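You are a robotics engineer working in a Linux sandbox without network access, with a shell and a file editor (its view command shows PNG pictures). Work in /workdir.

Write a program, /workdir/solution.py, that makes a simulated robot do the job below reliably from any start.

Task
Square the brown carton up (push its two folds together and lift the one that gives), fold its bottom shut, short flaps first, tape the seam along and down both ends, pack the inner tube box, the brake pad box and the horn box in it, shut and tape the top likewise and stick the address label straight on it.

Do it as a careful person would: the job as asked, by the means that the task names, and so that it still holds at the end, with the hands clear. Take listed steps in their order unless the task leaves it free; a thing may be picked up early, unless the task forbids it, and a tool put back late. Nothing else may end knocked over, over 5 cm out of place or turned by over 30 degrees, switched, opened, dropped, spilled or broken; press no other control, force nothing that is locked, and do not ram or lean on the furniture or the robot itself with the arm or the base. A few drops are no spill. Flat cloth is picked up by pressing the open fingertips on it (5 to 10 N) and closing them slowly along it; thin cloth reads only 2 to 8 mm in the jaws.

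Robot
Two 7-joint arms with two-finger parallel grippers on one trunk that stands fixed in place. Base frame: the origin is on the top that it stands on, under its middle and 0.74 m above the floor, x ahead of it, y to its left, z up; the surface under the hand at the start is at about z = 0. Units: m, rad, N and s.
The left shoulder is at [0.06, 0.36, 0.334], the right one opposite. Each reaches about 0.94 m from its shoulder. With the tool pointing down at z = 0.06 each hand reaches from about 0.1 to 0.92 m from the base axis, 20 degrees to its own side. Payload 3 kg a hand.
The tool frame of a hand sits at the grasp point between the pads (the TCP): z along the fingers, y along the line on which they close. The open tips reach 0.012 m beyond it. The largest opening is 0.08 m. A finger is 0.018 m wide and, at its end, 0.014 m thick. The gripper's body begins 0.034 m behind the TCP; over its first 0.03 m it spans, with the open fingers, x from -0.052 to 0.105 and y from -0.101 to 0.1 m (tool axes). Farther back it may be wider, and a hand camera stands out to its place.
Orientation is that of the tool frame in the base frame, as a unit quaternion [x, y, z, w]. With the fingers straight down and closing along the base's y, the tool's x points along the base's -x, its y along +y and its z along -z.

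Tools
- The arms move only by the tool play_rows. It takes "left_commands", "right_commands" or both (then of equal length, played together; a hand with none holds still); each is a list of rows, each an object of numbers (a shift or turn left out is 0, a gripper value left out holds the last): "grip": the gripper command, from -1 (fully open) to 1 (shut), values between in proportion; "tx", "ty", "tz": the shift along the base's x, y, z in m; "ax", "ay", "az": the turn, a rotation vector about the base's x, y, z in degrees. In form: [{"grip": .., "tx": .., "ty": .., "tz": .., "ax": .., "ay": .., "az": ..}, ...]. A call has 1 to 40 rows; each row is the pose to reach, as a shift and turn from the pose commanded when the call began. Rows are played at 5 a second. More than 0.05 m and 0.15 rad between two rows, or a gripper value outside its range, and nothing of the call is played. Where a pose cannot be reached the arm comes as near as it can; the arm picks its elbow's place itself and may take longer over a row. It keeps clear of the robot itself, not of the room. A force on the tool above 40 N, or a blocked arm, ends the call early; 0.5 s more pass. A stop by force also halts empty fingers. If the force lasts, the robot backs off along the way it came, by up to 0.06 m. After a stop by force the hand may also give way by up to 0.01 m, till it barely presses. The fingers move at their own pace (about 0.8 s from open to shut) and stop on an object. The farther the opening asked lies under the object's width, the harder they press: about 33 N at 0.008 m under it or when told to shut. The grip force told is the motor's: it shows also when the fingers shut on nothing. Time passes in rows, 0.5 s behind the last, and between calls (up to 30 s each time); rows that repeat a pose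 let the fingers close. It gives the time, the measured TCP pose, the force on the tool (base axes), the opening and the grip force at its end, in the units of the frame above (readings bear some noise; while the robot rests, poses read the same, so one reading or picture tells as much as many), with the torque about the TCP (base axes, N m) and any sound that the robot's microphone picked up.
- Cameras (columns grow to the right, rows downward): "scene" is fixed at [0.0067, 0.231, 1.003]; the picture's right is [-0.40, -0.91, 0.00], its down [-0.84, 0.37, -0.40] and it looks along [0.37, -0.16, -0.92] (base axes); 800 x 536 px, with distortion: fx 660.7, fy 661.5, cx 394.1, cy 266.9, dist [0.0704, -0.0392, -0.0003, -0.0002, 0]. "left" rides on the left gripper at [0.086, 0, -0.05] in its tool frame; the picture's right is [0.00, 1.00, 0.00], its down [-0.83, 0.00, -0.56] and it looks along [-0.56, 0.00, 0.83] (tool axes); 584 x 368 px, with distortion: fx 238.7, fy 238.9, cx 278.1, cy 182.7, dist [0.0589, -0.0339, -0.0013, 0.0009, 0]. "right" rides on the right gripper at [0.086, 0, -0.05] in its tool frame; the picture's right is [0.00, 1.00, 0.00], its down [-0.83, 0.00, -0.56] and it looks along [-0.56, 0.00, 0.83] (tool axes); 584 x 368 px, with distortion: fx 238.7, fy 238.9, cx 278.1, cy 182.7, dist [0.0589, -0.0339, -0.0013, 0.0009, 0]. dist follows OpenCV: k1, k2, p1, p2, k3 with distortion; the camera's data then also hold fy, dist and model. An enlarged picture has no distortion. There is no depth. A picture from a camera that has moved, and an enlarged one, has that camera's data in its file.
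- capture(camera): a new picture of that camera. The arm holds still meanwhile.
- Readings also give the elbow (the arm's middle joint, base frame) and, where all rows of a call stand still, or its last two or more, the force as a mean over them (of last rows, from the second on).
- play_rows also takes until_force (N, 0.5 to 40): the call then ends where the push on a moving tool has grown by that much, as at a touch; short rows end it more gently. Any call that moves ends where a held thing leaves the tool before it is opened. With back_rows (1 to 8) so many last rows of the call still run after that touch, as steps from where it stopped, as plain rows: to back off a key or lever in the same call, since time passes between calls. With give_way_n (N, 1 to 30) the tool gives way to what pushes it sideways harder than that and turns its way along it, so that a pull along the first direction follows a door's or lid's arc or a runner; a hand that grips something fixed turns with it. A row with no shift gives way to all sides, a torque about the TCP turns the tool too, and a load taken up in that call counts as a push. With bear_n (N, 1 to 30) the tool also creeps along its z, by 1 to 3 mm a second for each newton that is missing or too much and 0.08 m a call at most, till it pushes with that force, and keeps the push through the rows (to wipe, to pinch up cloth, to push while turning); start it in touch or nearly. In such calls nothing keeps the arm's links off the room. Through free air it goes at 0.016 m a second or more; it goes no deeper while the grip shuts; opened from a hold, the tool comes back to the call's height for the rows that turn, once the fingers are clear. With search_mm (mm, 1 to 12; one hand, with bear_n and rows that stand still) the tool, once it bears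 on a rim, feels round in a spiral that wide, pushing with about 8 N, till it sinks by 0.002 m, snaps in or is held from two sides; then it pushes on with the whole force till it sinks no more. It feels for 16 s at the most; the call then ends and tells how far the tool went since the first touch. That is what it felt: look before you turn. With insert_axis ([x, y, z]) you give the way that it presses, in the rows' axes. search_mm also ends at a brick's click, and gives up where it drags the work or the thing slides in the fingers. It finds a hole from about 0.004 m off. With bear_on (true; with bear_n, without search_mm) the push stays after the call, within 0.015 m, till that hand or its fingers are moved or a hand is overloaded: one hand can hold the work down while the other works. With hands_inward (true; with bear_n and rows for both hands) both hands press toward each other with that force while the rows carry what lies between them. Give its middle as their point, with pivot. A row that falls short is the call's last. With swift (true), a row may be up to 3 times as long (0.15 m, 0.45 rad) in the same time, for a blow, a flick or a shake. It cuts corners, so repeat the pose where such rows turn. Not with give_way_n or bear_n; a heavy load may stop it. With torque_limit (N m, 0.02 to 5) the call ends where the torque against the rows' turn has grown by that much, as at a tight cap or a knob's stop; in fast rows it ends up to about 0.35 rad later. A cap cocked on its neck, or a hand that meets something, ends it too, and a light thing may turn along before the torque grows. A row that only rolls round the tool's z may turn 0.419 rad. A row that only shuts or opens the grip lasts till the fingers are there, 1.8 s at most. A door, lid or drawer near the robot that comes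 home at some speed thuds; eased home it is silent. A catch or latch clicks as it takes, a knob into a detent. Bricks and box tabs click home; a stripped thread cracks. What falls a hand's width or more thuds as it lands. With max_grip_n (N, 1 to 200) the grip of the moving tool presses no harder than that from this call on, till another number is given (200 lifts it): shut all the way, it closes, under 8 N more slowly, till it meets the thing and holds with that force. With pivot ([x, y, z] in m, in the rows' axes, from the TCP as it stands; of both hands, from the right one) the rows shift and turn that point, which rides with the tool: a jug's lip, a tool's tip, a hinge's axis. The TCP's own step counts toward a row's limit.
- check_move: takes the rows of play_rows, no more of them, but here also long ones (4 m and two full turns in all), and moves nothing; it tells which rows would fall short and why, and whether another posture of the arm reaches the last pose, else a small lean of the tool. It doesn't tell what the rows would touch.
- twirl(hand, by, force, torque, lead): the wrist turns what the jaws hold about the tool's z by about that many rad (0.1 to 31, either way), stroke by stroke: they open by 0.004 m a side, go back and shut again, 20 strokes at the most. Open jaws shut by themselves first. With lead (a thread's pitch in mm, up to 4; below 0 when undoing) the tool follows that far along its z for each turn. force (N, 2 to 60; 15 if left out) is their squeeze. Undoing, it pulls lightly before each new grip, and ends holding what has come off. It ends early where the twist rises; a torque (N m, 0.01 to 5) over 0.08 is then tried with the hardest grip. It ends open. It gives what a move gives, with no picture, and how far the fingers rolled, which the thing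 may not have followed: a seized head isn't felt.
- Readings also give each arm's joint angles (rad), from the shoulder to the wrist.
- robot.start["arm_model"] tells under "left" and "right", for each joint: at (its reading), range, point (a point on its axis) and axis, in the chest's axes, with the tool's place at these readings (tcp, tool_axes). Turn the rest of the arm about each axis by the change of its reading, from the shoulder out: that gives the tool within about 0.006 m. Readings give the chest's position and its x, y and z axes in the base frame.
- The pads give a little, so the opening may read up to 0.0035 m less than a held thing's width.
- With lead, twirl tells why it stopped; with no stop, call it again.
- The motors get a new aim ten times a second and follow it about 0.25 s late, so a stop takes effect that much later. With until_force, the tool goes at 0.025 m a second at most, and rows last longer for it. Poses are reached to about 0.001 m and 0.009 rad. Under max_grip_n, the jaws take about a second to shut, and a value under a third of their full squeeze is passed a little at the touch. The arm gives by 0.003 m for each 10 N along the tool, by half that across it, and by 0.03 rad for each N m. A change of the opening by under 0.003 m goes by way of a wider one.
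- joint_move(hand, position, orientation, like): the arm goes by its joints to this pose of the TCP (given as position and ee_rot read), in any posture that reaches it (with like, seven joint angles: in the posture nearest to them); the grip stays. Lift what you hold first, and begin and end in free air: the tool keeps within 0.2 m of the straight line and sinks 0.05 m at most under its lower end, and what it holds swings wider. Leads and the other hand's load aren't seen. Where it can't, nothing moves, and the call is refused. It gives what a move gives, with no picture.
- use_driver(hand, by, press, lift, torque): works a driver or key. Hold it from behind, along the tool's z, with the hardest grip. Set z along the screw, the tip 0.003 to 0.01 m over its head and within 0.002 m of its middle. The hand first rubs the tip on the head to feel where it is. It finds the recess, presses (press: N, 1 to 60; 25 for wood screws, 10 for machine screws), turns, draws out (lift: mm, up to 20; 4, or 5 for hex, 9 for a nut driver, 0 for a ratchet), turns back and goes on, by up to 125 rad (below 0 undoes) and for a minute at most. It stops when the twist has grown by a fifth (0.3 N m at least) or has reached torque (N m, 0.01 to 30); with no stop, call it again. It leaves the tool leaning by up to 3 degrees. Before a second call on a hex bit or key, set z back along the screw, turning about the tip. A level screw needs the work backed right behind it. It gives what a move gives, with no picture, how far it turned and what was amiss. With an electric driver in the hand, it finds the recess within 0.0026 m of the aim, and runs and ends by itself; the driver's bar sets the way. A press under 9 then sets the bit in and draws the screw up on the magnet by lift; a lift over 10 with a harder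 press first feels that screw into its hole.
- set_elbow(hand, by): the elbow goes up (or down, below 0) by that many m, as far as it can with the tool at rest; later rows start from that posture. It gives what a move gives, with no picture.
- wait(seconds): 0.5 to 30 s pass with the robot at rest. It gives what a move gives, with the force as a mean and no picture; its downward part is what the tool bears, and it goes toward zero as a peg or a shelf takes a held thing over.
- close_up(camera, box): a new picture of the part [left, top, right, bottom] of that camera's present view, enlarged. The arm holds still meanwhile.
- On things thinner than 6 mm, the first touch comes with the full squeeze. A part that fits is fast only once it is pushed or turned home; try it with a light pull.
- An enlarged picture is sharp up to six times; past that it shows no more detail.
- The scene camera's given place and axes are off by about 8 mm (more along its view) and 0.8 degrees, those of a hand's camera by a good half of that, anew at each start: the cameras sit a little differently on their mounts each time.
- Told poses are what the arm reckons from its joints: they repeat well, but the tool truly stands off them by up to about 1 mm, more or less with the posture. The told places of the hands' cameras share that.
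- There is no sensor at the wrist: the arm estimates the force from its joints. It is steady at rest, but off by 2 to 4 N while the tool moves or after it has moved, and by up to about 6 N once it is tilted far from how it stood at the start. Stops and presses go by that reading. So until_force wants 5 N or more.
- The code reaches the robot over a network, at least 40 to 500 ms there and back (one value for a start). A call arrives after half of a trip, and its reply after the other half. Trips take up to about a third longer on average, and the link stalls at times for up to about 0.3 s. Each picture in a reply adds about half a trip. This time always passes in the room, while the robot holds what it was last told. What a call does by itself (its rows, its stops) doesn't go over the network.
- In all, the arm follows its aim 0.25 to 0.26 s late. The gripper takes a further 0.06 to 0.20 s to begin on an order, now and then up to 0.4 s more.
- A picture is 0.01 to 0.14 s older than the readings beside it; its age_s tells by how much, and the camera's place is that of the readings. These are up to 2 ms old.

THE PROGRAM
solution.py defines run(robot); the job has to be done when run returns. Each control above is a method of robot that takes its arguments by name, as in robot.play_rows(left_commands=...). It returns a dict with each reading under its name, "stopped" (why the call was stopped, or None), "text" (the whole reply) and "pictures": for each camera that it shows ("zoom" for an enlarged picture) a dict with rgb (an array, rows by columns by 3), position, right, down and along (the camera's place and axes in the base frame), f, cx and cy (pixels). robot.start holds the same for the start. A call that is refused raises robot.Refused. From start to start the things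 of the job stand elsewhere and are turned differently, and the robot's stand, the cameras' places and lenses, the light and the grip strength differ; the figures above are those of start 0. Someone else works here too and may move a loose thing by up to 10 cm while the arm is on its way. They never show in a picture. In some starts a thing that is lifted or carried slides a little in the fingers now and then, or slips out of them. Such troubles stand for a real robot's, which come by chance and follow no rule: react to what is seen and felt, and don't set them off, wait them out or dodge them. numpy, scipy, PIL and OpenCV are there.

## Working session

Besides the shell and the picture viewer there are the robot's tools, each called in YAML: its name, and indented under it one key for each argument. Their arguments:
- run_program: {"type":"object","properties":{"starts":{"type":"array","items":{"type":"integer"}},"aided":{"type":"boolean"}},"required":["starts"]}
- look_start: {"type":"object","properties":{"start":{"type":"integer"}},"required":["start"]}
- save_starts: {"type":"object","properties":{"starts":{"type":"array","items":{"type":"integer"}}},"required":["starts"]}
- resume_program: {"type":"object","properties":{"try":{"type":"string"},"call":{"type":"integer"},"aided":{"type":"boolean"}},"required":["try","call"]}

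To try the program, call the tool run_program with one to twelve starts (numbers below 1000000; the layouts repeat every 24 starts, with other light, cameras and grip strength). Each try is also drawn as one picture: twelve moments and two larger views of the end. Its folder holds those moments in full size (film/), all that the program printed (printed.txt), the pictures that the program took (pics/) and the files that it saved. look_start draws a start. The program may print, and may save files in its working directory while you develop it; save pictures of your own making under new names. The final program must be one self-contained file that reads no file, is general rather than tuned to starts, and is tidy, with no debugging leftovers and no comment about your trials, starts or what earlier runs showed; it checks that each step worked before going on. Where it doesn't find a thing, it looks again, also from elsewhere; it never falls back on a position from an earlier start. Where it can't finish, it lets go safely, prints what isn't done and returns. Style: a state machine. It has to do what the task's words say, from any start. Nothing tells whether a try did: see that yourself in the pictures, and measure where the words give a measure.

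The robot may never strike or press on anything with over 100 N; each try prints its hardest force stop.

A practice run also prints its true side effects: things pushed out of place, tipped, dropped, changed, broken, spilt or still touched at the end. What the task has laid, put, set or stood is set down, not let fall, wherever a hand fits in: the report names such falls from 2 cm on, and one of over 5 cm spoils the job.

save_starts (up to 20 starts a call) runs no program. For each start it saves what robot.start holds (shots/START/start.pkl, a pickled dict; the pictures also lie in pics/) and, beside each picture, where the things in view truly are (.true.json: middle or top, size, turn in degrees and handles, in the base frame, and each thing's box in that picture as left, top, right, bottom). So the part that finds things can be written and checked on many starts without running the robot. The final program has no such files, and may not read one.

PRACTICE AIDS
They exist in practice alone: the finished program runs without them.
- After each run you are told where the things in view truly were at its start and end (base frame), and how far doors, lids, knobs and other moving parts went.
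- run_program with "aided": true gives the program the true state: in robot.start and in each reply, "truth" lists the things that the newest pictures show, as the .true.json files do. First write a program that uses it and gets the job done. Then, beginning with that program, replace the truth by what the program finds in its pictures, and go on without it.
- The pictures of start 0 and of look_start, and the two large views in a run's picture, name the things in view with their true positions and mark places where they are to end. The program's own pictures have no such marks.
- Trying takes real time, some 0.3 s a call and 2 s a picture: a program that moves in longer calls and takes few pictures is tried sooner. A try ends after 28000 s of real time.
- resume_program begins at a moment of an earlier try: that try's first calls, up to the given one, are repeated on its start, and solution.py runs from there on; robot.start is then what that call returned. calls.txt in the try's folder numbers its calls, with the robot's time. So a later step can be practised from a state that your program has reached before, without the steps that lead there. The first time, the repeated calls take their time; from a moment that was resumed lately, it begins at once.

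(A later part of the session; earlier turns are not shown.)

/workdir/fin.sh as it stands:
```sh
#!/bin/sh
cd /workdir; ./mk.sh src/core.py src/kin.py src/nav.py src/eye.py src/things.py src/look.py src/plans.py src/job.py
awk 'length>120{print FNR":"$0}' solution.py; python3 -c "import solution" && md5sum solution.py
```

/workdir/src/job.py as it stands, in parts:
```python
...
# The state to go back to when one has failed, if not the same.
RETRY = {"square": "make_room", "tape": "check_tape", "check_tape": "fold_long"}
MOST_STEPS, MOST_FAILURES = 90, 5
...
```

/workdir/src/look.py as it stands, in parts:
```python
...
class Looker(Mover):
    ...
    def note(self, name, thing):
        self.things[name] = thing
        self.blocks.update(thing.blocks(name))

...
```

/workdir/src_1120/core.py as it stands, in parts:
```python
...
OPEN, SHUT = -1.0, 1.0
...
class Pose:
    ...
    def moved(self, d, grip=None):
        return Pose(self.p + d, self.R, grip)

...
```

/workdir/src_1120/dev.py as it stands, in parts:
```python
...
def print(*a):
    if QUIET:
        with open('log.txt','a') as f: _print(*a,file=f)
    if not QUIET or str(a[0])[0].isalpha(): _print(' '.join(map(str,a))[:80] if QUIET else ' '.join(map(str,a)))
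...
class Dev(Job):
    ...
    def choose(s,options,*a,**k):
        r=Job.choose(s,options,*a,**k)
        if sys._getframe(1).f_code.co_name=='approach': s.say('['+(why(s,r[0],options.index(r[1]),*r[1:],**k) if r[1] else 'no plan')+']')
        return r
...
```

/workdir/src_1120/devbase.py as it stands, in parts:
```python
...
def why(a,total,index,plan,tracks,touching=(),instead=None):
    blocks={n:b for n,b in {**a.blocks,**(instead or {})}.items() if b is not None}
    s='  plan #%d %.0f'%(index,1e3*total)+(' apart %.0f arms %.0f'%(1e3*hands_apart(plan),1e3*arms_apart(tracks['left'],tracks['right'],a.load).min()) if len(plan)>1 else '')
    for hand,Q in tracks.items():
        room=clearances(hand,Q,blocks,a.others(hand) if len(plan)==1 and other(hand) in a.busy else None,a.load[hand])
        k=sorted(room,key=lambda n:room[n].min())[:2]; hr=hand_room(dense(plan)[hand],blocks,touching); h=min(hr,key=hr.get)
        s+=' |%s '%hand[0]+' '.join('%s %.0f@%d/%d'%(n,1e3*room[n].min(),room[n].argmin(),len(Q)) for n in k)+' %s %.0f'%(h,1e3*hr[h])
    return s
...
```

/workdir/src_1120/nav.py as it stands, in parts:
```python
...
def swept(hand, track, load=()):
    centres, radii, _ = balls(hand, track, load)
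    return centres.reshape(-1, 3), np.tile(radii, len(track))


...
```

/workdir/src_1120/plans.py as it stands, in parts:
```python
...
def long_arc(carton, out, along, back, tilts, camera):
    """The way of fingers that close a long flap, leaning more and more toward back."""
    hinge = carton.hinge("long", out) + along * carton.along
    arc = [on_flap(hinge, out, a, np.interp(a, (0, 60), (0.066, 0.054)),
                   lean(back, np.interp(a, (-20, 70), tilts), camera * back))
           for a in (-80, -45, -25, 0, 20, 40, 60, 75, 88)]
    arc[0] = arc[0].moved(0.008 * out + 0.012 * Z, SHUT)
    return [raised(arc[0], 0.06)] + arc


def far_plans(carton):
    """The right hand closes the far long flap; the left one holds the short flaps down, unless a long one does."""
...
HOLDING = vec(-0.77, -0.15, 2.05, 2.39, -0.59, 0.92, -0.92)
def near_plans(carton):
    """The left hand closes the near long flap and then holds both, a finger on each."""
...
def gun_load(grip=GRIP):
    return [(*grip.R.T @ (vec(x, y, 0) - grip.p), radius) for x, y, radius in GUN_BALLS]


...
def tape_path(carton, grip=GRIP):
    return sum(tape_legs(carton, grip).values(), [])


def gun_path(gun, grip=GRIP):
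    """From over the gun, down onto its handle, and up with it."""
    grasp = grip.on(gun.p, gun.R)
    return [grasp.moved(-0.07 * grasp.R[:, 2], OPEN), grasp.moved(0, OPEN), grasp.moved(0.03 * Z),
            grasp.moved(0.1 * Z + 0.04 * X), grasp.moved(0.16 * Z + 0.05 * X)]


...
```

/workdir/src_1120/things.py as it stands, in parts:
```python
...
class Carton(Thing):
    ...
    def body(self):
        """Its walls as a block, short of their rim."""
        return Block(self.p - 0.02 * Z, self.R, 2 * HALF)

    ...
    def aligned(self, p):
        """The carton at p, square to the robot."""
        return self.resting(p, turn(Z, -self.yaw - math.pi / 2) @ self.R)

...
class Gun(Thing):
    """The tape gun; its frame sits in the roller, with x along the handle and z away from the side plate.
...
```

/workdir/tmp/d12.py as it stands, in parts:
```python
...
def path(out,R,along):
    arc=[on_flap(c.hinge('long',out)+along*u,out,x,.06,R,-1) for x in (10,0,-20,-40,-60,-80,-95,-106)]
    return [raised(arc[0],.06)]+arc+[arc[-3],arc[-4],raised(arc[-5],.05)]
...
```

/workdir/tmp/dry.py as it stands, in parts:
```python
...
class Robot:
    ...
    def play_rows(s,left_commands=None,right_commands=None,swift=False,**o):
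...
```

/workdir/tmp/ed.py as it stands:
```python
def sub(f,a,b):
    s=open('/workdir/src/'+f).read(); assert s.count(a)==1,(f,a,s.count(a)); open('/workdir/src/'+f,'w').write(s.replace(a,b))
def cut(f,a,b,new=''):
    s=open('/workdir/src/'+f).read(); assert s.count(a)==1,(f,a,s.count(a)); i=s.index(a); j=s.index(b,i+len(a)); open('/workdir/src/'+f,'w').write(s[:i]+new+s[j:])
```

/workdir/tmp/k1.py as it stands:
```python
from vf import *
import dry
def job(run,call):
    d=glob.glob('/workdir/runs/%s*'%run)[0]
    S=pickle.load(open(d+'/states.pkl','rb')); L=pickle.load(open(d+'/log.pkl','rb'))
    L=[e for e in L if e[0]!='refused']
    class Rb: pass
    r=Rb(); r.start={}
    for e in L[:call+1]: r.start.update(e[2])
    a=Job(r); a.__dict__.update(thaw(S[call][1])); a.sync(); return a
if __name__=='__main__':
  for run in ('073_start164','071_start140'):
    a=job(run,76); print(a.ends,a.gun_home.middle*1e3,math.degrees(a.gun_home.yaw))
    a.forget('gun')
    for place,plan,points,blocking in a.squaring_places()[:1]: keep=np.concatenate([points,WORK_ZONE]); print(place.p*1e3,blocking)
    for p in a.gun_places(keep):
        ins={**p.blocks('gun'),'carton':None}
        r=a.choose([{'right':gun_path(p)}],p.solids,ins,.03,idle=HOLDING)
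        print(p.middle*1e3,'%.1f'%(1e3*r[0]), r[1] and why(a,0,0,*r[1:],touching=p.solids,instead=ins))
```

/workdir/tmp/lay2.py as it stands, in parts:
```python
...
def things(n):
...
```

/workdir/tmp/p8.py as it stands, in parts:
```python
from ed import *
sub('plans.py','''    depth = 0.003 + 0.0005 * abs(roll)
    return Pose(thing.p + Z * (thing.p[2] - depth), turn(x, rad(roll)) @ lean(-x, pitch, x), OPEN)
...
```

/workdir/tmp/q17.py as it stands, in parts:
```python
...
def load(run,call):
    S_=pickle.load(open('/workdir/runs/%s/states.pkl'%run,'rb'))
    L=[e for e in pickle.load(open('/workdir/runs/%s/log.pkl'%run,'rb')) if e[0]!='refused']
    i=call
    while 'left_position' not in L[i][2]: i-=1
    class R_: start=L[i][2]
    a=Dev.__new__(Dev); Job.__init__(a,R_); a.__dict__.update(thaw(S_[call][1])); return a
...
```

```bash
cd /workdir/tmp && cat > k3.py <<'E'
import pickle,numpy as np,glob,sys
np.set_printoptions(precision=2,suppress=True,linewidth=220)
for d in sorted(glob.glob('/workdir/runs/071*'))+sorted(glob.glob('/workdir/runs/068*')):
    L=[e for e in pickle.load(open(d+'/log.pkl','rb')) if e[0]!='refused']
    for i,(n,k,r) in enumerate(L):
        if n=='play_rows' and 'right_commands' not in k and len(k['left_commands'])==40 and L[i-1][2].get('left_position',[1])[0]<.11 and L[i-1][2]['left_width']<.005:
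            p=L[i-1][2]; T={t['name']:t for t in r.get('truth',[])}; top=p['left_position'][2]<.17
            x='brown carton '+('back top' if top else 'front bottom')+' flap'
            if top: print(d[-8:],i,np.array(p['left_position'])*100,np.array(p['left_joint angles']),np.array(r['left_joint angles']),'%.1f'%(r['clock']-p['clock']),T.get(x,{}).get('now'))
E
python3 k3.py; sed -n 1,236p ../src/kin.py
```

```text
start128 587 [ 6.23 -5.62 13.08] [-0.13  0.61  1.41  2.68 -0.89  0.45 -0.56] [-0.23  0.4   1.57  2.49 -0.84  0.94 -0.66] 8.6 32.2
start128 754 [ 8.65 -5.59 13.06] [-0.18  0.56  1.42  2.69 -0.78  0.43 -0.69] [-0.25  0.33  1.52  2.48 -0.79  0.89 -0.74] 9.4 47.5
start132 795 [ 7.6  -5.46 13.08] [-0.19  0.75  1.42  2.66 -1.05  0.56 -0.49] [-0.25  0.54  1.57  2.47 -0.97  1.03 -0.61] 8.8 -48.6
start132 835 [ 7.71 -5.64 13.08] [-0.13  0.46  1.43  2.71 -0.59  0.36 -0.8 ] [-0.26  0.19  1.55  2.51 -0.64  0.8  -0.82] 8.8 33.2
start133 615 [ 8.51 -5.11 13.1 ] [-0.2   0.61  1.43  2.69 -0.84  0.47 -0.68] [-0.26  0.37  1.54  2.49 -0.84  0.91 -0.73] 9.0 31.0
start134 564 [ 6.37 -5.52 13.04] [-0.14  0.61  1.42  2.69 -0.9   0.45 -0.55] [-0.24  0.4   1.57  2.5  -0.85  0.94 -0.66] 8.8 32.6
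start135 562 [ 8.63 -5.41 13.05] [-0.18  0.59  1.42  2.69 -0.81  0.45 -0.69] [-0.26  0.35  1.54  2.49 -0.81  0.89 -0.74] 8.6 31.1
start136 549 [ 6.3  -5.29 13.08] [-0.15  0.62  1.42  2.69 -0.9   0.46 -0.56] [-0.26  0.4   1.58  2.5  -0.85  0.95 -0.66] 8.7 32.1
start137 680 [ 6.34 -5.4  13.05] [-0.14  0.62  1.42  2.69 -0.9   0.45 -0.56] [-0.25  0.41  1.57  2.5  -0.85  0.94 -0.66] 8.7 31.9
start137 816 [ 6.32 -5.5  13.07] [-0.12  0.47  1.43  2.72 -0.64  0.35 -0.73] [-0.26  0.2   1.58  2.52 -0.65  0.82 -0.79] 8.6 47.7
start139 561 [ 8.44 -5.31 13.08] [-0.19  0.61  1.42  2.69 -0.85  0.46 -0.68] [-0.24  0.37  1.53  2.48 -0.84  0.91 -0.74] 8.7 30.7
start140 632 [ 7.57 -5.45 13.06] [-0.19  0.76  1.43  2.66 -1.06  0.57 -0.48] [-0.25  0.53  1.56  2.47 -0.96  1.03 -0.61] 8.7 32.4
start141 589 [ 9.02 -5.35 13.14] [-0.21  0.61  1.43  2.68 -0.85  0.47 -0.68] [-0.26  0.37  1.53  2.48 -0.84  0.91 -0.74] 8.8 32.3
start142 550 [ 8.55 -4.6  13.13] [-0.24  0.67  1.44  2.69 -0.93  0.51 -0.62] [-0.3   0.43  1.58  2.5  -0.9   0.95 -0.69] 8.7 31.7


# Arm geometry. Joint readings are mapped onto the usual link frames of the arm.
SHOULDER = {"left": vec(0.06, 0.36, 0.334), "right": vec(0.06, -0.36, 0.334)}
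UPPER, FORE, CRANK, WRIST, HAND = 0.316, 0.384, 0.0825, 0.088, 0.2072
JOINT_LO = vec(-2.862, -1.728, -2.862, 0.105, -2.862, -0.2, -3.648)
JOINT_HI = vec(2.862, 1.728, 2.862, 3.037, 2.862, 3.124, 2.077)
PARKED = vec(-0.42, -0.3, 0, 2.18, 0, 1.26, -0.42)
MIRROR, FLIP = np.diag([1.0, -1.0, 1.0]), np.diag([-1.0, 1.0, -1.0])


def _rot(axis, q):
    c, s = np.cos(q), np.sin(q)
    R = np.zeros(np.shape(q) + (3, 3))
    i, j = (axis + 1) % 3, (axis + 2) % 3
    R[..., axis, axis] = 1
    R[..., i, i], R[..., i, j], R[..., j, i], R[..., j, j] = c, -s, s, c
    return R


def links(q):
    """Origin and axes of the right arm's seven links and of its tool, from the shoulder, for q (..., 7)."""
    o = np.zeros(q.shape[:-1] + (3,))
    R1 = _rot(2, q[..., 0])
    R2 = R1 @ _rot(1, q[..., 1])
    R3 = R2 @ _rot(2, q[..., 2])
    elbow = R3 @ vec(CRANK, 0, UPPER)
    R4 = R3 @ _rot(1, q[..., 3])
    wrist = elbow + R4 @ vec(-CRANK, 0, FORE)
    R5 = R4 @ _rot(2, q[..., 4])
    R6 = R5 @ _rot(1, q[..., 5] - math.pi)
    flange = wrist + R6 @ vec(WRIST, 0, 0)
    R7 = R6 @ _rot(2, -q[..., 6]) @ FLIP
    return [(o, R1), (o, R2), (o, R3), (elbow, R4), (wrist, R5), (wrist, R6), (flange + R7[..., 2] * HAND, R7)]


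def as_right(hand, pose):
    """A tool pose from the shoulder; the left arm's is mirrored so that one model serves both."""
    p, R = pose.p - SHOULDER[hand], pose.R
    return (MIRROR @ p, MIRROR @ R @ MIRROR) if hand == "left" else (p, R)


def forward(hand, q):
    p, R = links(np.asarray(q, float))[-1]
    if hand == "left":
        p, R = MIRROR @ p, MIRROR @ R @ MIRROR
    return Pose(p + SHOULDER[hand], R)


def follow(hand, q, poses):
    """The joints (len(poses), n, 7) along a tool path from n start postures, moving the joints least."""
    out = []
    for pose in poses:
        p, R = as_right(hand, pose)
        for _ in range(3):
            L = links(q)
            tcp, axes = L[-1]
            spin = np.stack([M[..., k] for (_, M), k in zip(L, (2, 1, 2, 1, 2, 1, 2))], -2)
            arms = tcp[:, None] - np.stack([o for o, _ in L], -2)
            J = np.concatenate([np.cross(spin, arms), spin], -1)
            error = np.concatenate([p - tcp, 0.5 * np.cross(axes, R[None], axis=1).sum(-1)], -1)
            step = np.linalg.solve(J.swapaxes(1, 2) @ J + 1e-5 * np.eye(6), error[..., None])
            q = q + np.clip((J @ step)[..., 0], -0.4, 0.4)
        lost = np.linalg.norm(links(q)[-1][0] - p, axis=-1) > 0.002
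        q = np.where(lost[:, None], JOINT_HI + 1, q)
        out.append(q)
    return np.array(out)


def postures(hand, pose, spacing=0.04):
    """The joint solutions (n, 7) for a tool pose, sampled along the last joint."""
    p, R = as_right(hand, pose)
    q7 = np.arange(JOINT_LO[6], JOINT_HI[6], spacing)
    R6 = R @ FLIP @ _rot(2, q7)
    wrist = p - HAND * R[:, 2] - WRIST * R6[..., 0]
    la, lb = math.hypot(CRANK, UPPER), math.hypot(CRANK, FORE)
    out = []
    with np.errstate(invalid="ignore"):
        q4 = math.atan2(CRANK, UPPER) + math.atan2(CRANK, FORE) + np.arccos(
            (np.sum(wrist ** 2, -1) - la ** 2 - lb ** 2) / (2 * la * lb))
        v4 = _rot(1, -q4) @ vec(CRANK, 0, UPPER) + vec(-CRANK, 0, FORE)
        v6 = np.einsum("nij,ni->nj", R6, wrist)
        mid, half = np.arctan2(-v6[:, 0], v6[:, 2]), np.arccos(v4[:, 2] / np.hypot(v6[:, 0], v6[:, 2]))
        for b in (mid + half, mid - half):
            w = np.einsum("nij,nj->ni", _rot(1, b), v6)
            q5 = np.arctan2(0, v4[:, 0]) - np.arctan2(w[:, 1], w[:, 0])
            R3 = R6 @ _rot(1, -b) @ _rot(2, -q5) @ _rot(1, -q4)
            for s in (1, -1):
                q = np.stack([np.arctan2(s * R3[:, 1, 2], s * R3[:, 0, 2]), s * np.arccos(np.clip(R3[:, 2, 2], -1, 1)),
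                              np.arctan2(s * R3[:, 2, 1], -s * R3[:, 2, 0]), q4, q5, b + math.pi, q7], -1)
                out.append(JOINT_LO + (q - JOINT_LO) % (2 * math.pi))
    out = np.concatenate(out)
    return out[np.all(out <= JOINT_HI, -1)]


# Balls (x, y, z, radius) that cover the links; keyed by the link's number, -1 is the base and 6 the hand.
BALLS = {
    -1: [(-0.085, 0, -0.28, 0.088), (-0.025, 0, -0.3, 0.1), (0, 0, -0.25, 0.074), (0, 0, -0.19, 0.086)],
    0: [(0, 0, -0.11, 0.07), (0, 0.068, 0, 0.07), (0, -0.068, 0, 0.07)],
    2: [(0, 0, 0.09, 0.07), (0, 0, 0.16, 0.062), (0, 0, 0.22, 0.062), (0.04, 0, 0.28, 0.07),
        (CRANK, 0.055, UPPER, 0.06), (CRANK, -0.055, UPPER, 0.06)],
    3: [(-0.05, 0, 0.04, 0.068), (-CRANK, 0, 0.11, 0.06), (-CRANK, 0, 0.17, 0.058)],
    4: [(0, 0.05, -0.16, 0.04), (0, 0.075, -0.11, 0.038), (0, 0.08, -0.06, 0.04), (0, 0.07, 0, 0.055)],
    5: [(0, 0, 0, 0.052), (0.045, 0, 0, 0.05), (WRIST, 0, 0.04, 0.047), (WRIST, 0, -0.02, 0.047),
        (WRIST, 0, -0.07, 0.047)],
    6: [(0, y, z, 0.025) for y in (-0.082, -0.04, 0, 0.04, 0.082) for z in (-0.055, -0.09)]
    + [(0.092, 0, -0.067, 0.025), (0.055, 0, -0.085, 0.012), (-0.04, 0, -0.064, 0.024),
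       (-0.06, 0.06, -0.125, 0.022), (-0.06, -0.06, -0.125, 0.022)],
}
FINGER_BALLS = [(0, y, 0, 0.014) for y in (-0.047, 0, 0.047)]
POLE = np.array([(0.018 - 0.2 * z, 0, z, 0.022) for z in np.arange(0.09, 1.0, 0.035)]
                + [(x, 0, 0.06, 0.045) for x in (-0.05, 0, 0.05)])

# The circle (x, y, radius), from the right shoulder, in which the robot does not put that elbow.
BEHIND = vec(-0.36, 0.17, 0.235)


def balls(hand, q, load=()):
    """Centres (..., n, 3), radii and link numbers of an arm's balls; those of a load count as link 7."""
    L, centres, radii, owner = links(q), [], [], []
    for k, group in list(BALLS.items()) + ([(7, load)] if len(load) else []):
        b = np.array(group, float)
        if hand == "left" and k == 7:
            b[:, 1] *= -1
        o, R = L[min(k, 6)] if k >= 0 else (L[0][0], np.eye(3))
        centres.append(o[..., None, :] + b[:, :3] @ R.swapaxes(-1, -2))
        radii.append(b[:, 3])
        owner.append(np.full(len(b), k))
    centres = np.concatenate(centres, -2)
    if hand == "left":
        centres = centres @ MIRROR
    return centres + SHOULDER[hand], np.concatenate(radii), np.concatenate(owner)


def ball_gap(a, ra, b, rb):
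    square = (a * a).sum(-1)[..., None] + (b * b).sum(-1)[..., None, :] - 2 * a @ b.swapaxes(-1, -2)
    return (np.sqrt(np.maximum(square, 0)) - ra[:, None] - rb).min((-1, -2))


class Block:
    """A box in the room: its middle, its axes and its size."""

    def __init__(self, p, R, size):
        self.p, self.R, self.size = np.array(p, float), np.array(R, float), np.array(size, float)

    def at(self, *local):
        return self.p + self.R @ vec(*local)

    def distance(self, points):
        d = np.abs((points - self.p) @ self.R) - self.size / 2
        return np.linalg.norm(np.maximum(d, 0), axis=-1) + np.minimum(d.max(-1), 0)


def _skin(lo, hi, spacing=0.02):
    grid = np.stack(np.meshgrid(*[np.linspace(a, b, 2 + int((b - a) / spacing)) for a, b in zip(lo, hi)]), -1)
    grid = grid.reshape(-1, 3)
    return grid[((grid == lo) | (grid == hi)).any(1)]


HAND_PARTS = np.array([((-0.02, -0.103, -0.112), (0.02, 0.103, -0.034)),
                       ((-0.052, -0.018, -0.083), (-0.02, 0.018, -0.045)),
                       ((0.075, -0.018, -0.085), (0.11, 0.018, -0.05))])
HAND_SKIN = np.concatenate([_skin(lo, hi) for lo, hi in HAND_PARTS])
FINGER_SKIN = _skin((-0.009, 0, -0.03), (0.009, 0.014, 0.012))


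def hand_room(poses, blocks, touching=()):
    """The room between the hand and the things along a path; the fingers may touch the things named."""
    body = np.array([q.p + HAND_SKIN @ q.R.T for q in poses])
    fingers = []
    for q in poses:
        finger = FINGER_SKIN + Y * (0.04 if q.grip is None else 0.02 * (1 - q.grip))
        fingers.append(q.p + np.concatenate([finger, finger @ MIRROR]) @ q.R.T)
    whole = np.concatenate([body, fingers], 1)
    room = {"hand at table": body[..., 2].min()}
    for name, block in blocks.items():
        room["hand at " + name] = block.distance(body if name in touching else whole).min()
    return room


def hands_apart(plan):
    """The least room between the two hands' bodies at the waypoints of a plan."""
    if len(plan) < 2:
        return 1.0
    points = np.array([(a.p + HAND_SKIN @ a.R.T - b.p) @ b.R for a, b in zip(*plan.values())])
    return min(Block((lo + hi) / 2, np.eye(3), hi - lo).distance(points).min() for lo, hi in HAND_PARTS)


def clearances(hand, q, blocks, others=None, load=(), free=False):
    """How much room (m) postures q (..., 7) leave, by kind; a joint's distance to its stop counts at 0.2 m/rad."""
    c, r, k = balls(hand, q, load)

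    def pair(one, two):
        return ball_gap(c[..., one, :], r[one], c[..., two, :], r[two])

    moving, arm = k > 0, (k > 0) & (k < 6)
    room = {"joints": 0.2 * np.minimum(q - JOINT_LO, JOINT_HI - q).min(-1),
            "self": np.minimum(np.minimum(pair(k >= 4, k <= 0), pair(k >= 6, (k == 2) | (k == 3))) - 0.01,
                               pair(k >= 6, k == 4) + 0.015),
            "pole": ball_gap(c[..., moving, :], r[moving], POLE[:, :3], POLE[:, 3]),
            "behind": np.linalg.norm(links(q)[3][0][..., :2] - BEHIND[:2], axis=-1) - BEHIND[2],
            "table": (c[..., arm, 2] - r[arm]).min(-1) - 0.02,
            "bounds": (np.minimum(0.74 - c[..., 0], 0.95 - c[..., 2]) - r).min(-1)}
    coarse = moving if free else arm
    for name, block in blocks.items():
        room[name] = (block.distance(c[..., coarse, :]) - r[coarse]).min(-1)
    if others is not None:
        room["other arm"] = ball_gap(c[..., moving, :], r[moving], *others) - 0.01
    return room


def least(room):
    return np.min(list(room.values()), 0)


def stride(a, b, step=0.04, spin=0.13):
    """How many steps lie between two poses."""
    return max(np.linalg.norm(a.p - b.p) / step, np.linalg.norm(rotvec(b.R @ a.R.T)) / spin)


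def dense(plan, step=0.04, spin=0.13):
    """Tool paths cut into short steps, the same number for both hands."""
    out = {h: [ways[0]] for h, ways in plan.items()}
    for i in range(1, max(map(len, plan.values()))):
        legs = {h: (out[h][-1], ways[min(i, len(ways) - 1)]) for h, ways in plan.items()}
        n = max(1, math.ceil(max(stride(a, b, step, spin) for a, b in legs.values()) - 1e-6))
        for h, (a, b) in legs.items():
            out[h] += [a.toward(b, (k + 1) / n) for k in range(n)]
    return out


def arms_apart(left, right, loads):
    """The room between the arms in these postures; what is left between the hands themselves does not count."""
    (a, ra, ka), (b, rb, kb) = balls("left", left, loads["left"]), balls("right", right, loads["right"])
    return np.minimum(ball_gap(a[..., (ka > 0) & (ka != 6), :], ra[(ka > 0) & (ka != 6)], b, rb),
                      ball_gap(a[..., ka == 6, :], ra[ka == 6], b[..., kb != 6, :], rb[kb != 6])) - 0.01
```

```bash
cd /workdir && grep -n "^79[3-6] " runs/071_start132/calls.txt; python3 - <<'E'
import pickle
L=[e for e in pickle.load(open('/workdir/runs/071_start132/log.pkl','rb')) if e[0]!='refused']
rows=L[795][1]['left_commands']
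for i,r in enumerate(rows): print(i,{k:round(v*(1000 if k[0]=='t' else 1),1) for k,v in r.items()}) if i%3==0 else 0
open('solution.py','w').write('''
import numpy as np
from scipy.spatial.transform import Rotation as Rot
ROWS=%r
def run(robot):
    last=dict(tx=0,ty=0,tz=0,ax=0,ay=0,az=0)
    for a,b in ((0,8),(8,12),(12,16),(16,19),(19,22),(22,25),(25,28),(28,31),(31,34),(34,40)):
        rows=[]
        for r in ROWS[a:b]:
            v=(Rot.from_rotvec([r[k] for k in ('ax','ay','az')],degrees=True)*Rot.from_rotvec([last[k] for k in ('ax','ay','az')],degrees=True).inv()).as_rotvec(degrees=True)
            rows.append(dict(grip=1,ax=v[0],ay=v[1],az=v[2],**{k:r[k]-last[k] for k in ('tx','ty','tz')}))
        last=ROWS[b-1]
        r=robot.play_rows(left_commands=rows)
        t=[t for t in r['truth'] if 'back top' in t['name']]
        print(b,np.round(r['left_position'],3),np.round(r['left_wrist_force']),t and (t[0]['now'],t[0]['pivot']),r.get('heard',''))
        robot.capture(camera='scene')
'''%rows)
E
```

```text
793:793 1892.5 s play_rows
794:794 1894.1 s play_rows
795:795 1902.9 s play_rows
796:796 1907.3 s play_rows
0 {'tx': 2.8, 'ty': -0.0, 'tz': 2.9, 'ax': 0.0, 'ay': 0.0, 'az': 0.0, 'grip': 1.0}
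3 {'tx': 11.1, 'ty': -0.0, 'tz': 11.4, 'ax': 0.0, 'ay': 0.0, 'az': 0.0, 'grip': 1.0}
6 {'tx': 19.5, 'ty': -0.0, 'tz': 20.0, 'ax': 0.0, 'ay': 0.0, 'az': 0.0, 'grip': 1.0}
9 {'tx': 27.8, 'ty': -0.0, 'tz': 28.6, 'ax': 0.0, 'ay': 0.0, 'az': 0.0, 'grip': 1.0}
12 {'tx': 36.4, 'ty': -0.0, 'tz': 35.5, 'ax': 0.0, 'ay': 0.0, 'az': 0.0, 'grip': 1.0}
15 {'tx': 45.1, 'ty': -0.0, 'tz': 41.6, 'ax': 0.0, 'ay': 0.0, 'az': 0.0, 'grip': 1.0}
18 {'tx': 53.8, 'ty': -0.0, 'tz': 47.7, 'ax': 0.0, 'ay': 0.0, 'az': 0.0, 'grip': 1.0}
21 {'tx': 65.3, 'ty': 0.1, 'tz': 49.3, 'ax': 1.9, 'ay': -3.2, 'az': 0.0, 'grip': 1.0}
24 {'tx': 76.8, 'ty': 0.2, 'tz': 50.9, 'ax': 3.7, 'ay': -6.4, 'az': 0.0, 'grip': 1.0}
27 {'tx': 88.3, 'ty': 0.3, 'tz': 52.5, 'ax': 5.6, 'ay': -9.6, 'az': 0.0, 'grip': 1.0}
30 {'tx': 97.9, 'ty': 0.1, 'tz': 50.9, 'ax': 7.9, 'ay': -13.7, 'az': 0.0, 'grip': 1.0}
33 {'tx': 107.5, 'ty': -0.2, 'tz': 49.4, 'ax': 10.3, 'ay': -17.9, 'az': 0.0, 'grip': 1.0}
36 {'tx': 116.4, 'ty': -0.6, 'tz': 45.4, 'ax': 12.7, 'ay': -22.0, 'az': 0.0, 'grip': 1.0}
39 {'tx': 125.0, 'ty': -1.1, 'tz': 40.0, 'ax': 15.1, 'ay': -26.1, 'az': 0.0, 'grip': 1.0}
```

resume_program:
  try: "071_start132"
  call: 794
  aided: true

```text
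start 132: the program ran to its end; ended at 1915 s after 20 calls; force stops 0; side effects: pc carton back top is still touched; pc carton front top is still touched; picture: runs/074_start132/film.png
truly, at the start (base frame, m): brown carton middle [0.371, 0.019, 0.002], turned -94.0 degrees; inner tube box middle [0.284, 0.276, 0.025], turned 4.0 degrees; brown carton inside top [0.327, 0.022, 0.084], turned -94.0 degrees; brake pad box middle [0.227, 0.378, 0.015], turned -121.0 degrees; horn box middle [0.392, 0.42, 0.023], turned -157.0 degrees; address label middle [0.499, 0.243, 0.075], turned -87.0 degrees; carton leaflet middle [0.634, -0.075, 0.133], turned -89.0 degrees; brown carton left top flap middle [0.461, 0.049, 0.008], turned to 0.0 degrees (shut 90.0, open 0.0); brown carton front top flap middle [0.462, 0.014, 0.002], turned to 0.0 degrees (shut 90.0, open 0.0); label feeder middle [0.525, 0.244, 0.038], turned -87.0 degrees; brown carton left wall middle [0.373, 0.054, 0.008], turned to 2.0 degrees (shut 90.0, open 0.0); brown carton back top flap middle [0.452, -0.146, 0.011], turned to 0.0 degrees (shut 90.0, open 0.0); brown carton back wall middle [0.361, -0.14, 0.011], turned to 178.0 degrees (shut 90.0, open 0.0); brown carton left bottom flap middle [0.286, 0.06, 0.008], turned to 0.0 degrees (shut 90.0, open 0.0); brown carton front bottom flap middle [0.28, 0.025, 0.002], turned to 0.0 degrees (shut 90.0, open 0.0); brown carton back bottom flap middle [0.27, -0.134, 0.011], turned to 0.0 degrees (shut 90.0, open 0.0)
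truly, at the end (base frame, m): brown carton middle [0.346, 0.004, 0.052], turned -89.0 degrees; inner tube box middle [0.272, 0.074, 0.032], turned 0.0 degrees; horn box middle [0.257, -0.065, 0.03], turned 0.0 degrees; address label middle [0.499, 0.243, 0.075], turned -87.0 degrees; brown carton left top flap middle [0.265, 0.077, 0.099], turned to 90.0 degrees (shut 90.0, open 0.0); brown carton back top flap middle [0.204, -0.003, 0.138], turned to 31.4 degrees (shut 90.0, open 0.0); brown carton front top flap middle [0.306, 0.004, 0.103], turned to 90.3 degrees (shut 90.0, open 0.0); brown carton left wall middle [0.263, 0.117, 0.052], turned to 87.8 degrees (shut 90.0, open 0.0); brown carton left bottom flap middle [0.265, 0.077, 0.005], turned to 89.8 degrees (shut 90.0, open 0.0); brown carton back wall middle [0.183, -0.003, 0.052], turned to 92.2 degrees (shut 90.0, open 0.0); brown carton front bottom flap middle [0.306, 0.004, 0.002], turned to 90.0 degrees (shut 90.0, open 0.0); label feeder middle [0.525, 0.244, 0.038], turned -87.0 degrees; carton leaflet middle [0.634, -0.075, 0.133], turned -89.0 degrees; red tape gun middle [0.328, -0.412, 0.029], turned 28.0 degrees
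truly, parts that move: brown carton left top flap turns from 90 (shut) to 0 (open) degrees: 0 at the start, -115.1 to 112.6 on the way, 90 at the end; brown carton front top flap turns from 90 (shut) to 0 (open) degrees: 0 at the start, -102.9 to 90.3 on the way, 90.3 at the end; brown carton left wall turns from 90 (shut) to 0 (open) degrees: 2 at the start, 2 to 133.8 on the way, 87.8 at the end; brown carton back top flap turns from 90 (shut) to 0 (open) degrees: 0 at the start, -104.3 to 31.6 on the way, 31.4 at the end; brown carton back wall turns from 90 (shut) to 0 (open) degrees: 178 at the start, 46.2 to 178 on the way, 92.2 at the end; brown carton left bottom flap turns from 90 (shut) to 0 (open) degrees: 0 at the start, 0 to 122.5 on the way, 89.8 at the end; brown carton front bottom flap turns from 90 (shut) to 0 (open) degrees: 0 at the start, -103.7 to 90.3 on the way, 90 at the end; brown carton back bottom flap turns from 90 (shut) to 0 (open) degrees: 0 at the start, -102.5 to 90.3 on the way, 90 at the end
8 [ 0.098 -0.056  0.154] [0. 2. 0.] (-60.7, [0.183, -0.003, 0.103]) 
12 [ 0.108 -0.055  0.166] [-3.  4.  2.] (-52.7, [0.183, -0.003, 0.103]) 
16 [ 0.118 -0.056  0.174] [-8.  4.  6.] (-42.9, [0.183, -0.003, 0.103]) 
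19 [ 0.126 -0.055  0.181] [-6.  4.  7.] (-35.5, [0.183, -0.003, 0.103]) 
22 [ 0.138 -0.056  0.186] [-8.  5. 16.] (-26.1, [0.183, -0.003, 0.103]) 
25 [ 0.152 -0.056  0.182] [-1.  1.  2.] (-11.0, [0.183, -0.003, 0.103]) 
28 [ 0.164 -0.055  0.183] [-0.  1. -1.] (-2.8, [0.183, -0.003, 0.103]) 
31 [ 0.174 -0.055  0.182] [-2.  3.  0.] (5.2, [0.183, -0.003, 0.103]) 
34 [ 0.183 -0.056  0.18 ] [-1.  1. -1.] (13.9, [0.183, -0.003, 0.103]) 
40 [ 0.201 -0.057  0.171] [-2.  1. -2.] (31.6, [0.183, -0.003, 0.103])
```

```bash
cd /workdir/tmp && cat > k4.py <<'E'
from k1 import *
for run,call in (('071_start132',240),('071_start132',754),('071_start136',None)):
    S=pickle.load(open(glob.glob('/workdir/runs/%s*'%run)[0]+'/states.pkl','rb'))
    call=call or max(c for c in S if S[c][0]=='fold_long')
    a=job(run,call); c0=a.carton
    for x in (.25,.263,.275):
        carton=c0.aligned(x*X); a.note('carton',carton)
        limits = dict(touching=("carton",), instead={"carton": carton.body()})
        gun_ways = [a.choose([{"right": path}], Gun.solids, limits["instead"], shared=7, idle=HOLDING)[2] for path in (gun_path(a.things["gun"]), tape_path(carton))]
        later = {"left": swept("right", np.concatenate([way["right"][:10] for way in gun_ways]), gun_load())}
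        P=near_plans(carton); r=a.choose(P, later=later, **limits)
        F=far_plans(carton); f=a.choose(F,later={"right": swept("left", r[2]["left"])},**limits)
        print(run,call,x,'near',why(a,r[0],P.index(r[1]),*r[1:],**limits),'far',why(a,f[0],F.index(f[1]),*f[1:],**limits))
E
python3 k4.py; python3 - <<'E'
from ed import *
sub('plans.py',"np.interp(a, (0, 60), (0.066, 0.054)),","np.interp(a, (-50, 0, 60), (0.058, 0.066, 0.054)),")
sub('plans.py',"for a in (-80, -45, -25, 0, 20, 40, 60, 75, 88)]","for a in (-80, -50, -25, 0, 20, 40, 60, 75, 88)]")
sub('plans.py',"arc[0].moved(0.008 * out + 0.012 * Z, SHUT)","arc[0].moved(0.008 * out + 0.02 * Z, SHUT)")
E
echo; python3 k4.py
```

```text
Traceback (most recent call last):
  File "/workdir/tmp/k4.py", line 1, in <module>
    from k1 import *
  File "/workdir/tmp/k1.py", line 2, in <module>
    import dry
  File "/workdir/tmp/dry.py", line 4, in <module>
    Rot=g['Rot']; Pose=g['Pose']
                       ~^^^^^^^^
KeyError: 'Pose'
Traceback (most recent call last):
  File "/workdir/tmp/k4.py", line 1, in <module>
    from k1 import *
  File "/workdir/tmp/k1.py", line 2, in <module>
    import dry
  File "/workdir/tmp/dry.py", line 4, in <module>
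    Rot=g['Rot']; Pose=g['Pose']
                       ~^^^^^^^^
KeyError: 'Pose'
```

```bash
cd /workdir && ./fin.sh; cd tmp; sed -i '/^import dry/d' k1.py; cp ../src/plans.py plans_new.py; (OMP_NUM_THREADS=1 python3 k4.py > k4new.txt 2>&1 &) ; sed 's#^from k1 import \*#from k1 import *\nimport vf; exec(open("/workdir/src_1120/plans.py").read(),vf.__dict__); near_plans=vf.near_plans; far_plans=vf.far_plans#' k4.py > k4o.py; OMP_NUM_THREADS=1 python3 k4o.py; sleep 3; echo; cat k4new.txt
```

```text
92128a93bf30e0c84cfc4d41dcd51e98  solution.py
071_start132 240 0.25 near #0 19 far #0 25
071_start132 240 0.263 near #0 25 far #0 25
071_start132 240 0.275 near #0 25 far #0 25
071_start132 754 0.25 near #0 4 |l pole 4@2/19 far #0 25
071_start132 754 0.263 near #0 17 far #0 25
071_start132 754 0.275 near #0 25 far #0 25
071_start136 503 0.25 near #0 4 |l pole 4@2/19 far #0 25
071_start136 503 0.263 near #0 17 far #0 25
071_start136 503 0.275 near #0 25 far #0 25

071_start132 240 0.25 near #0 17 far #0 25
071_start132 240 0.263 near #0 25 far #0 25
071_start132 240 0.275 near #0 25 far #0 25
071_start132 754 0.25 near #0 3 |l pole 3@2/18 far #0 25
071_start132 754 0.263 near #0 15 far #0 25
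071_start132 754 0.275 near #0 25 far #0 25
071_start136 503 0.25 near #0 3 |l pole 3@2/18 far #0 25
071_start136 503 0.263 near #0 15 far #0 25
071_start136 503 0.275 near #0 25 far #0 25
```

```bash
cd /workdir && python3 - <<'E'
import glob,os
from PIL import Image,ImageDraw
f=sorted(glob.glob('runs/072_start163/pics/*.png'))
f=[p for p in f if 40<int(os.path.basename(p)[:3])<215][:30]
W=Image.new('RGB',(6*292,5*184))
for i,p in enumerate(f):
    im=Image.open(p).resize((292,184)); ImageDraw.Draw(im).text((3,3),os.path.basename(p),fill=(255,255,0)); W.paste(im,(292*(i%6),184*(i//6)))
W.save('tmp/m.png')
f=sorted(glob.glob('runs/072_start164/pics/*.png'))
f=[p for p in f if 20<int(os.path.basename(p)[:3])<100][:15]
W=Image.new('RGB',(5*350,3*220))
for i,p in enumerate(f):
    im=Image.open(p).resize((350,220)); ImageDraw.Draw(im).text((3,3),os.path.basename(p),fill=(255,255,0)); W.paste(im,(350*(i%5),220*(i//5)))
W.save('tmp/m1.png')
E
sed -n 40,190p runs/072_start163/calls.txt | awk '{printf "%s:%s:%s ",$1,int($2),substr($4,1,1)}'
```

```text
40:99:j 41:102:j 42:106:j 43:107:p 44:108:w 45:108:c 46:114:p 47:116:p 48:119:p 49:123:j 50:126:p 51:128:p 52:130:p 53:152:j 54:153:w 55:154:c 56:156:j 57:158:w 58:158:c 59:162:j 60:165:j 61:166:p 62:168:w 63:168:c 64:174:p 65:176:p 66:178:p 67:179:p 68:181:p 69:183:p 70:187:j 71:189:j 72:191:w 73:191:c 74:196:j 75:201:j 76:202:w 77:202:c 78:207:j 79:209:w 80:209:c 81:213:j 82:215:j 83:219:j 84:220:w 85:221:c 86:242:j 87:245:j 88:249:j 89:250:w 90:250:c 91:253:j 92:255:j 93:258:j 94:259:w 95:259:c 96:263:j 97:267:j 98:269:p 99:270:w 100:271:c 101:276:p 102:278:p 103:280:p 104:282:j 105:285:p 106:287:p 107:289:p 108:313:j 109:314:w 110:314:c 111:317:j 112:318:w 113:319:c 114:323:j 115:326:j 116:327:p 117:329:w 118:329:c 119:334:p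 120:336:p 121:338:p 122:341:j 123:343:j 124:346:p 125:348:p 126:350:p 127:373:j 128:377:j 129:379:p 130:380:w 131:381:c 132:382:p 133:384:p 134:385:p 135:386:p 136:387:p 137:390:p 138:393:j 139:397:j 140:400:j 141:403:j 142:404:j 143:406:w 144:406:c 145:409:j 146:413:j 147:418:j 148:419:w 149:419:c 150:445:j 151:447:j 152:448:p 153:449:w 154:449:c 155:451:p 156:453:p 157:455:p 158:456:p 159:457:p 160:460:p 161:462:j 162:466:j 163:470:j 164:471:w 165:471:c 166:475:j 167:479:j 168:481:w 169:481:c 170:506:j 171:508:j 172:510:p 173:511:w 174:511:c 175:513:p 176:515:p 177:520:p 178:521:p 179:525:j 180:527:j 181:532:j 182:533:w 183:533:c 184:538:j 185:542:j 186:543:w 187:543:c 188:548:j 189:551:j 190:553:p 
```

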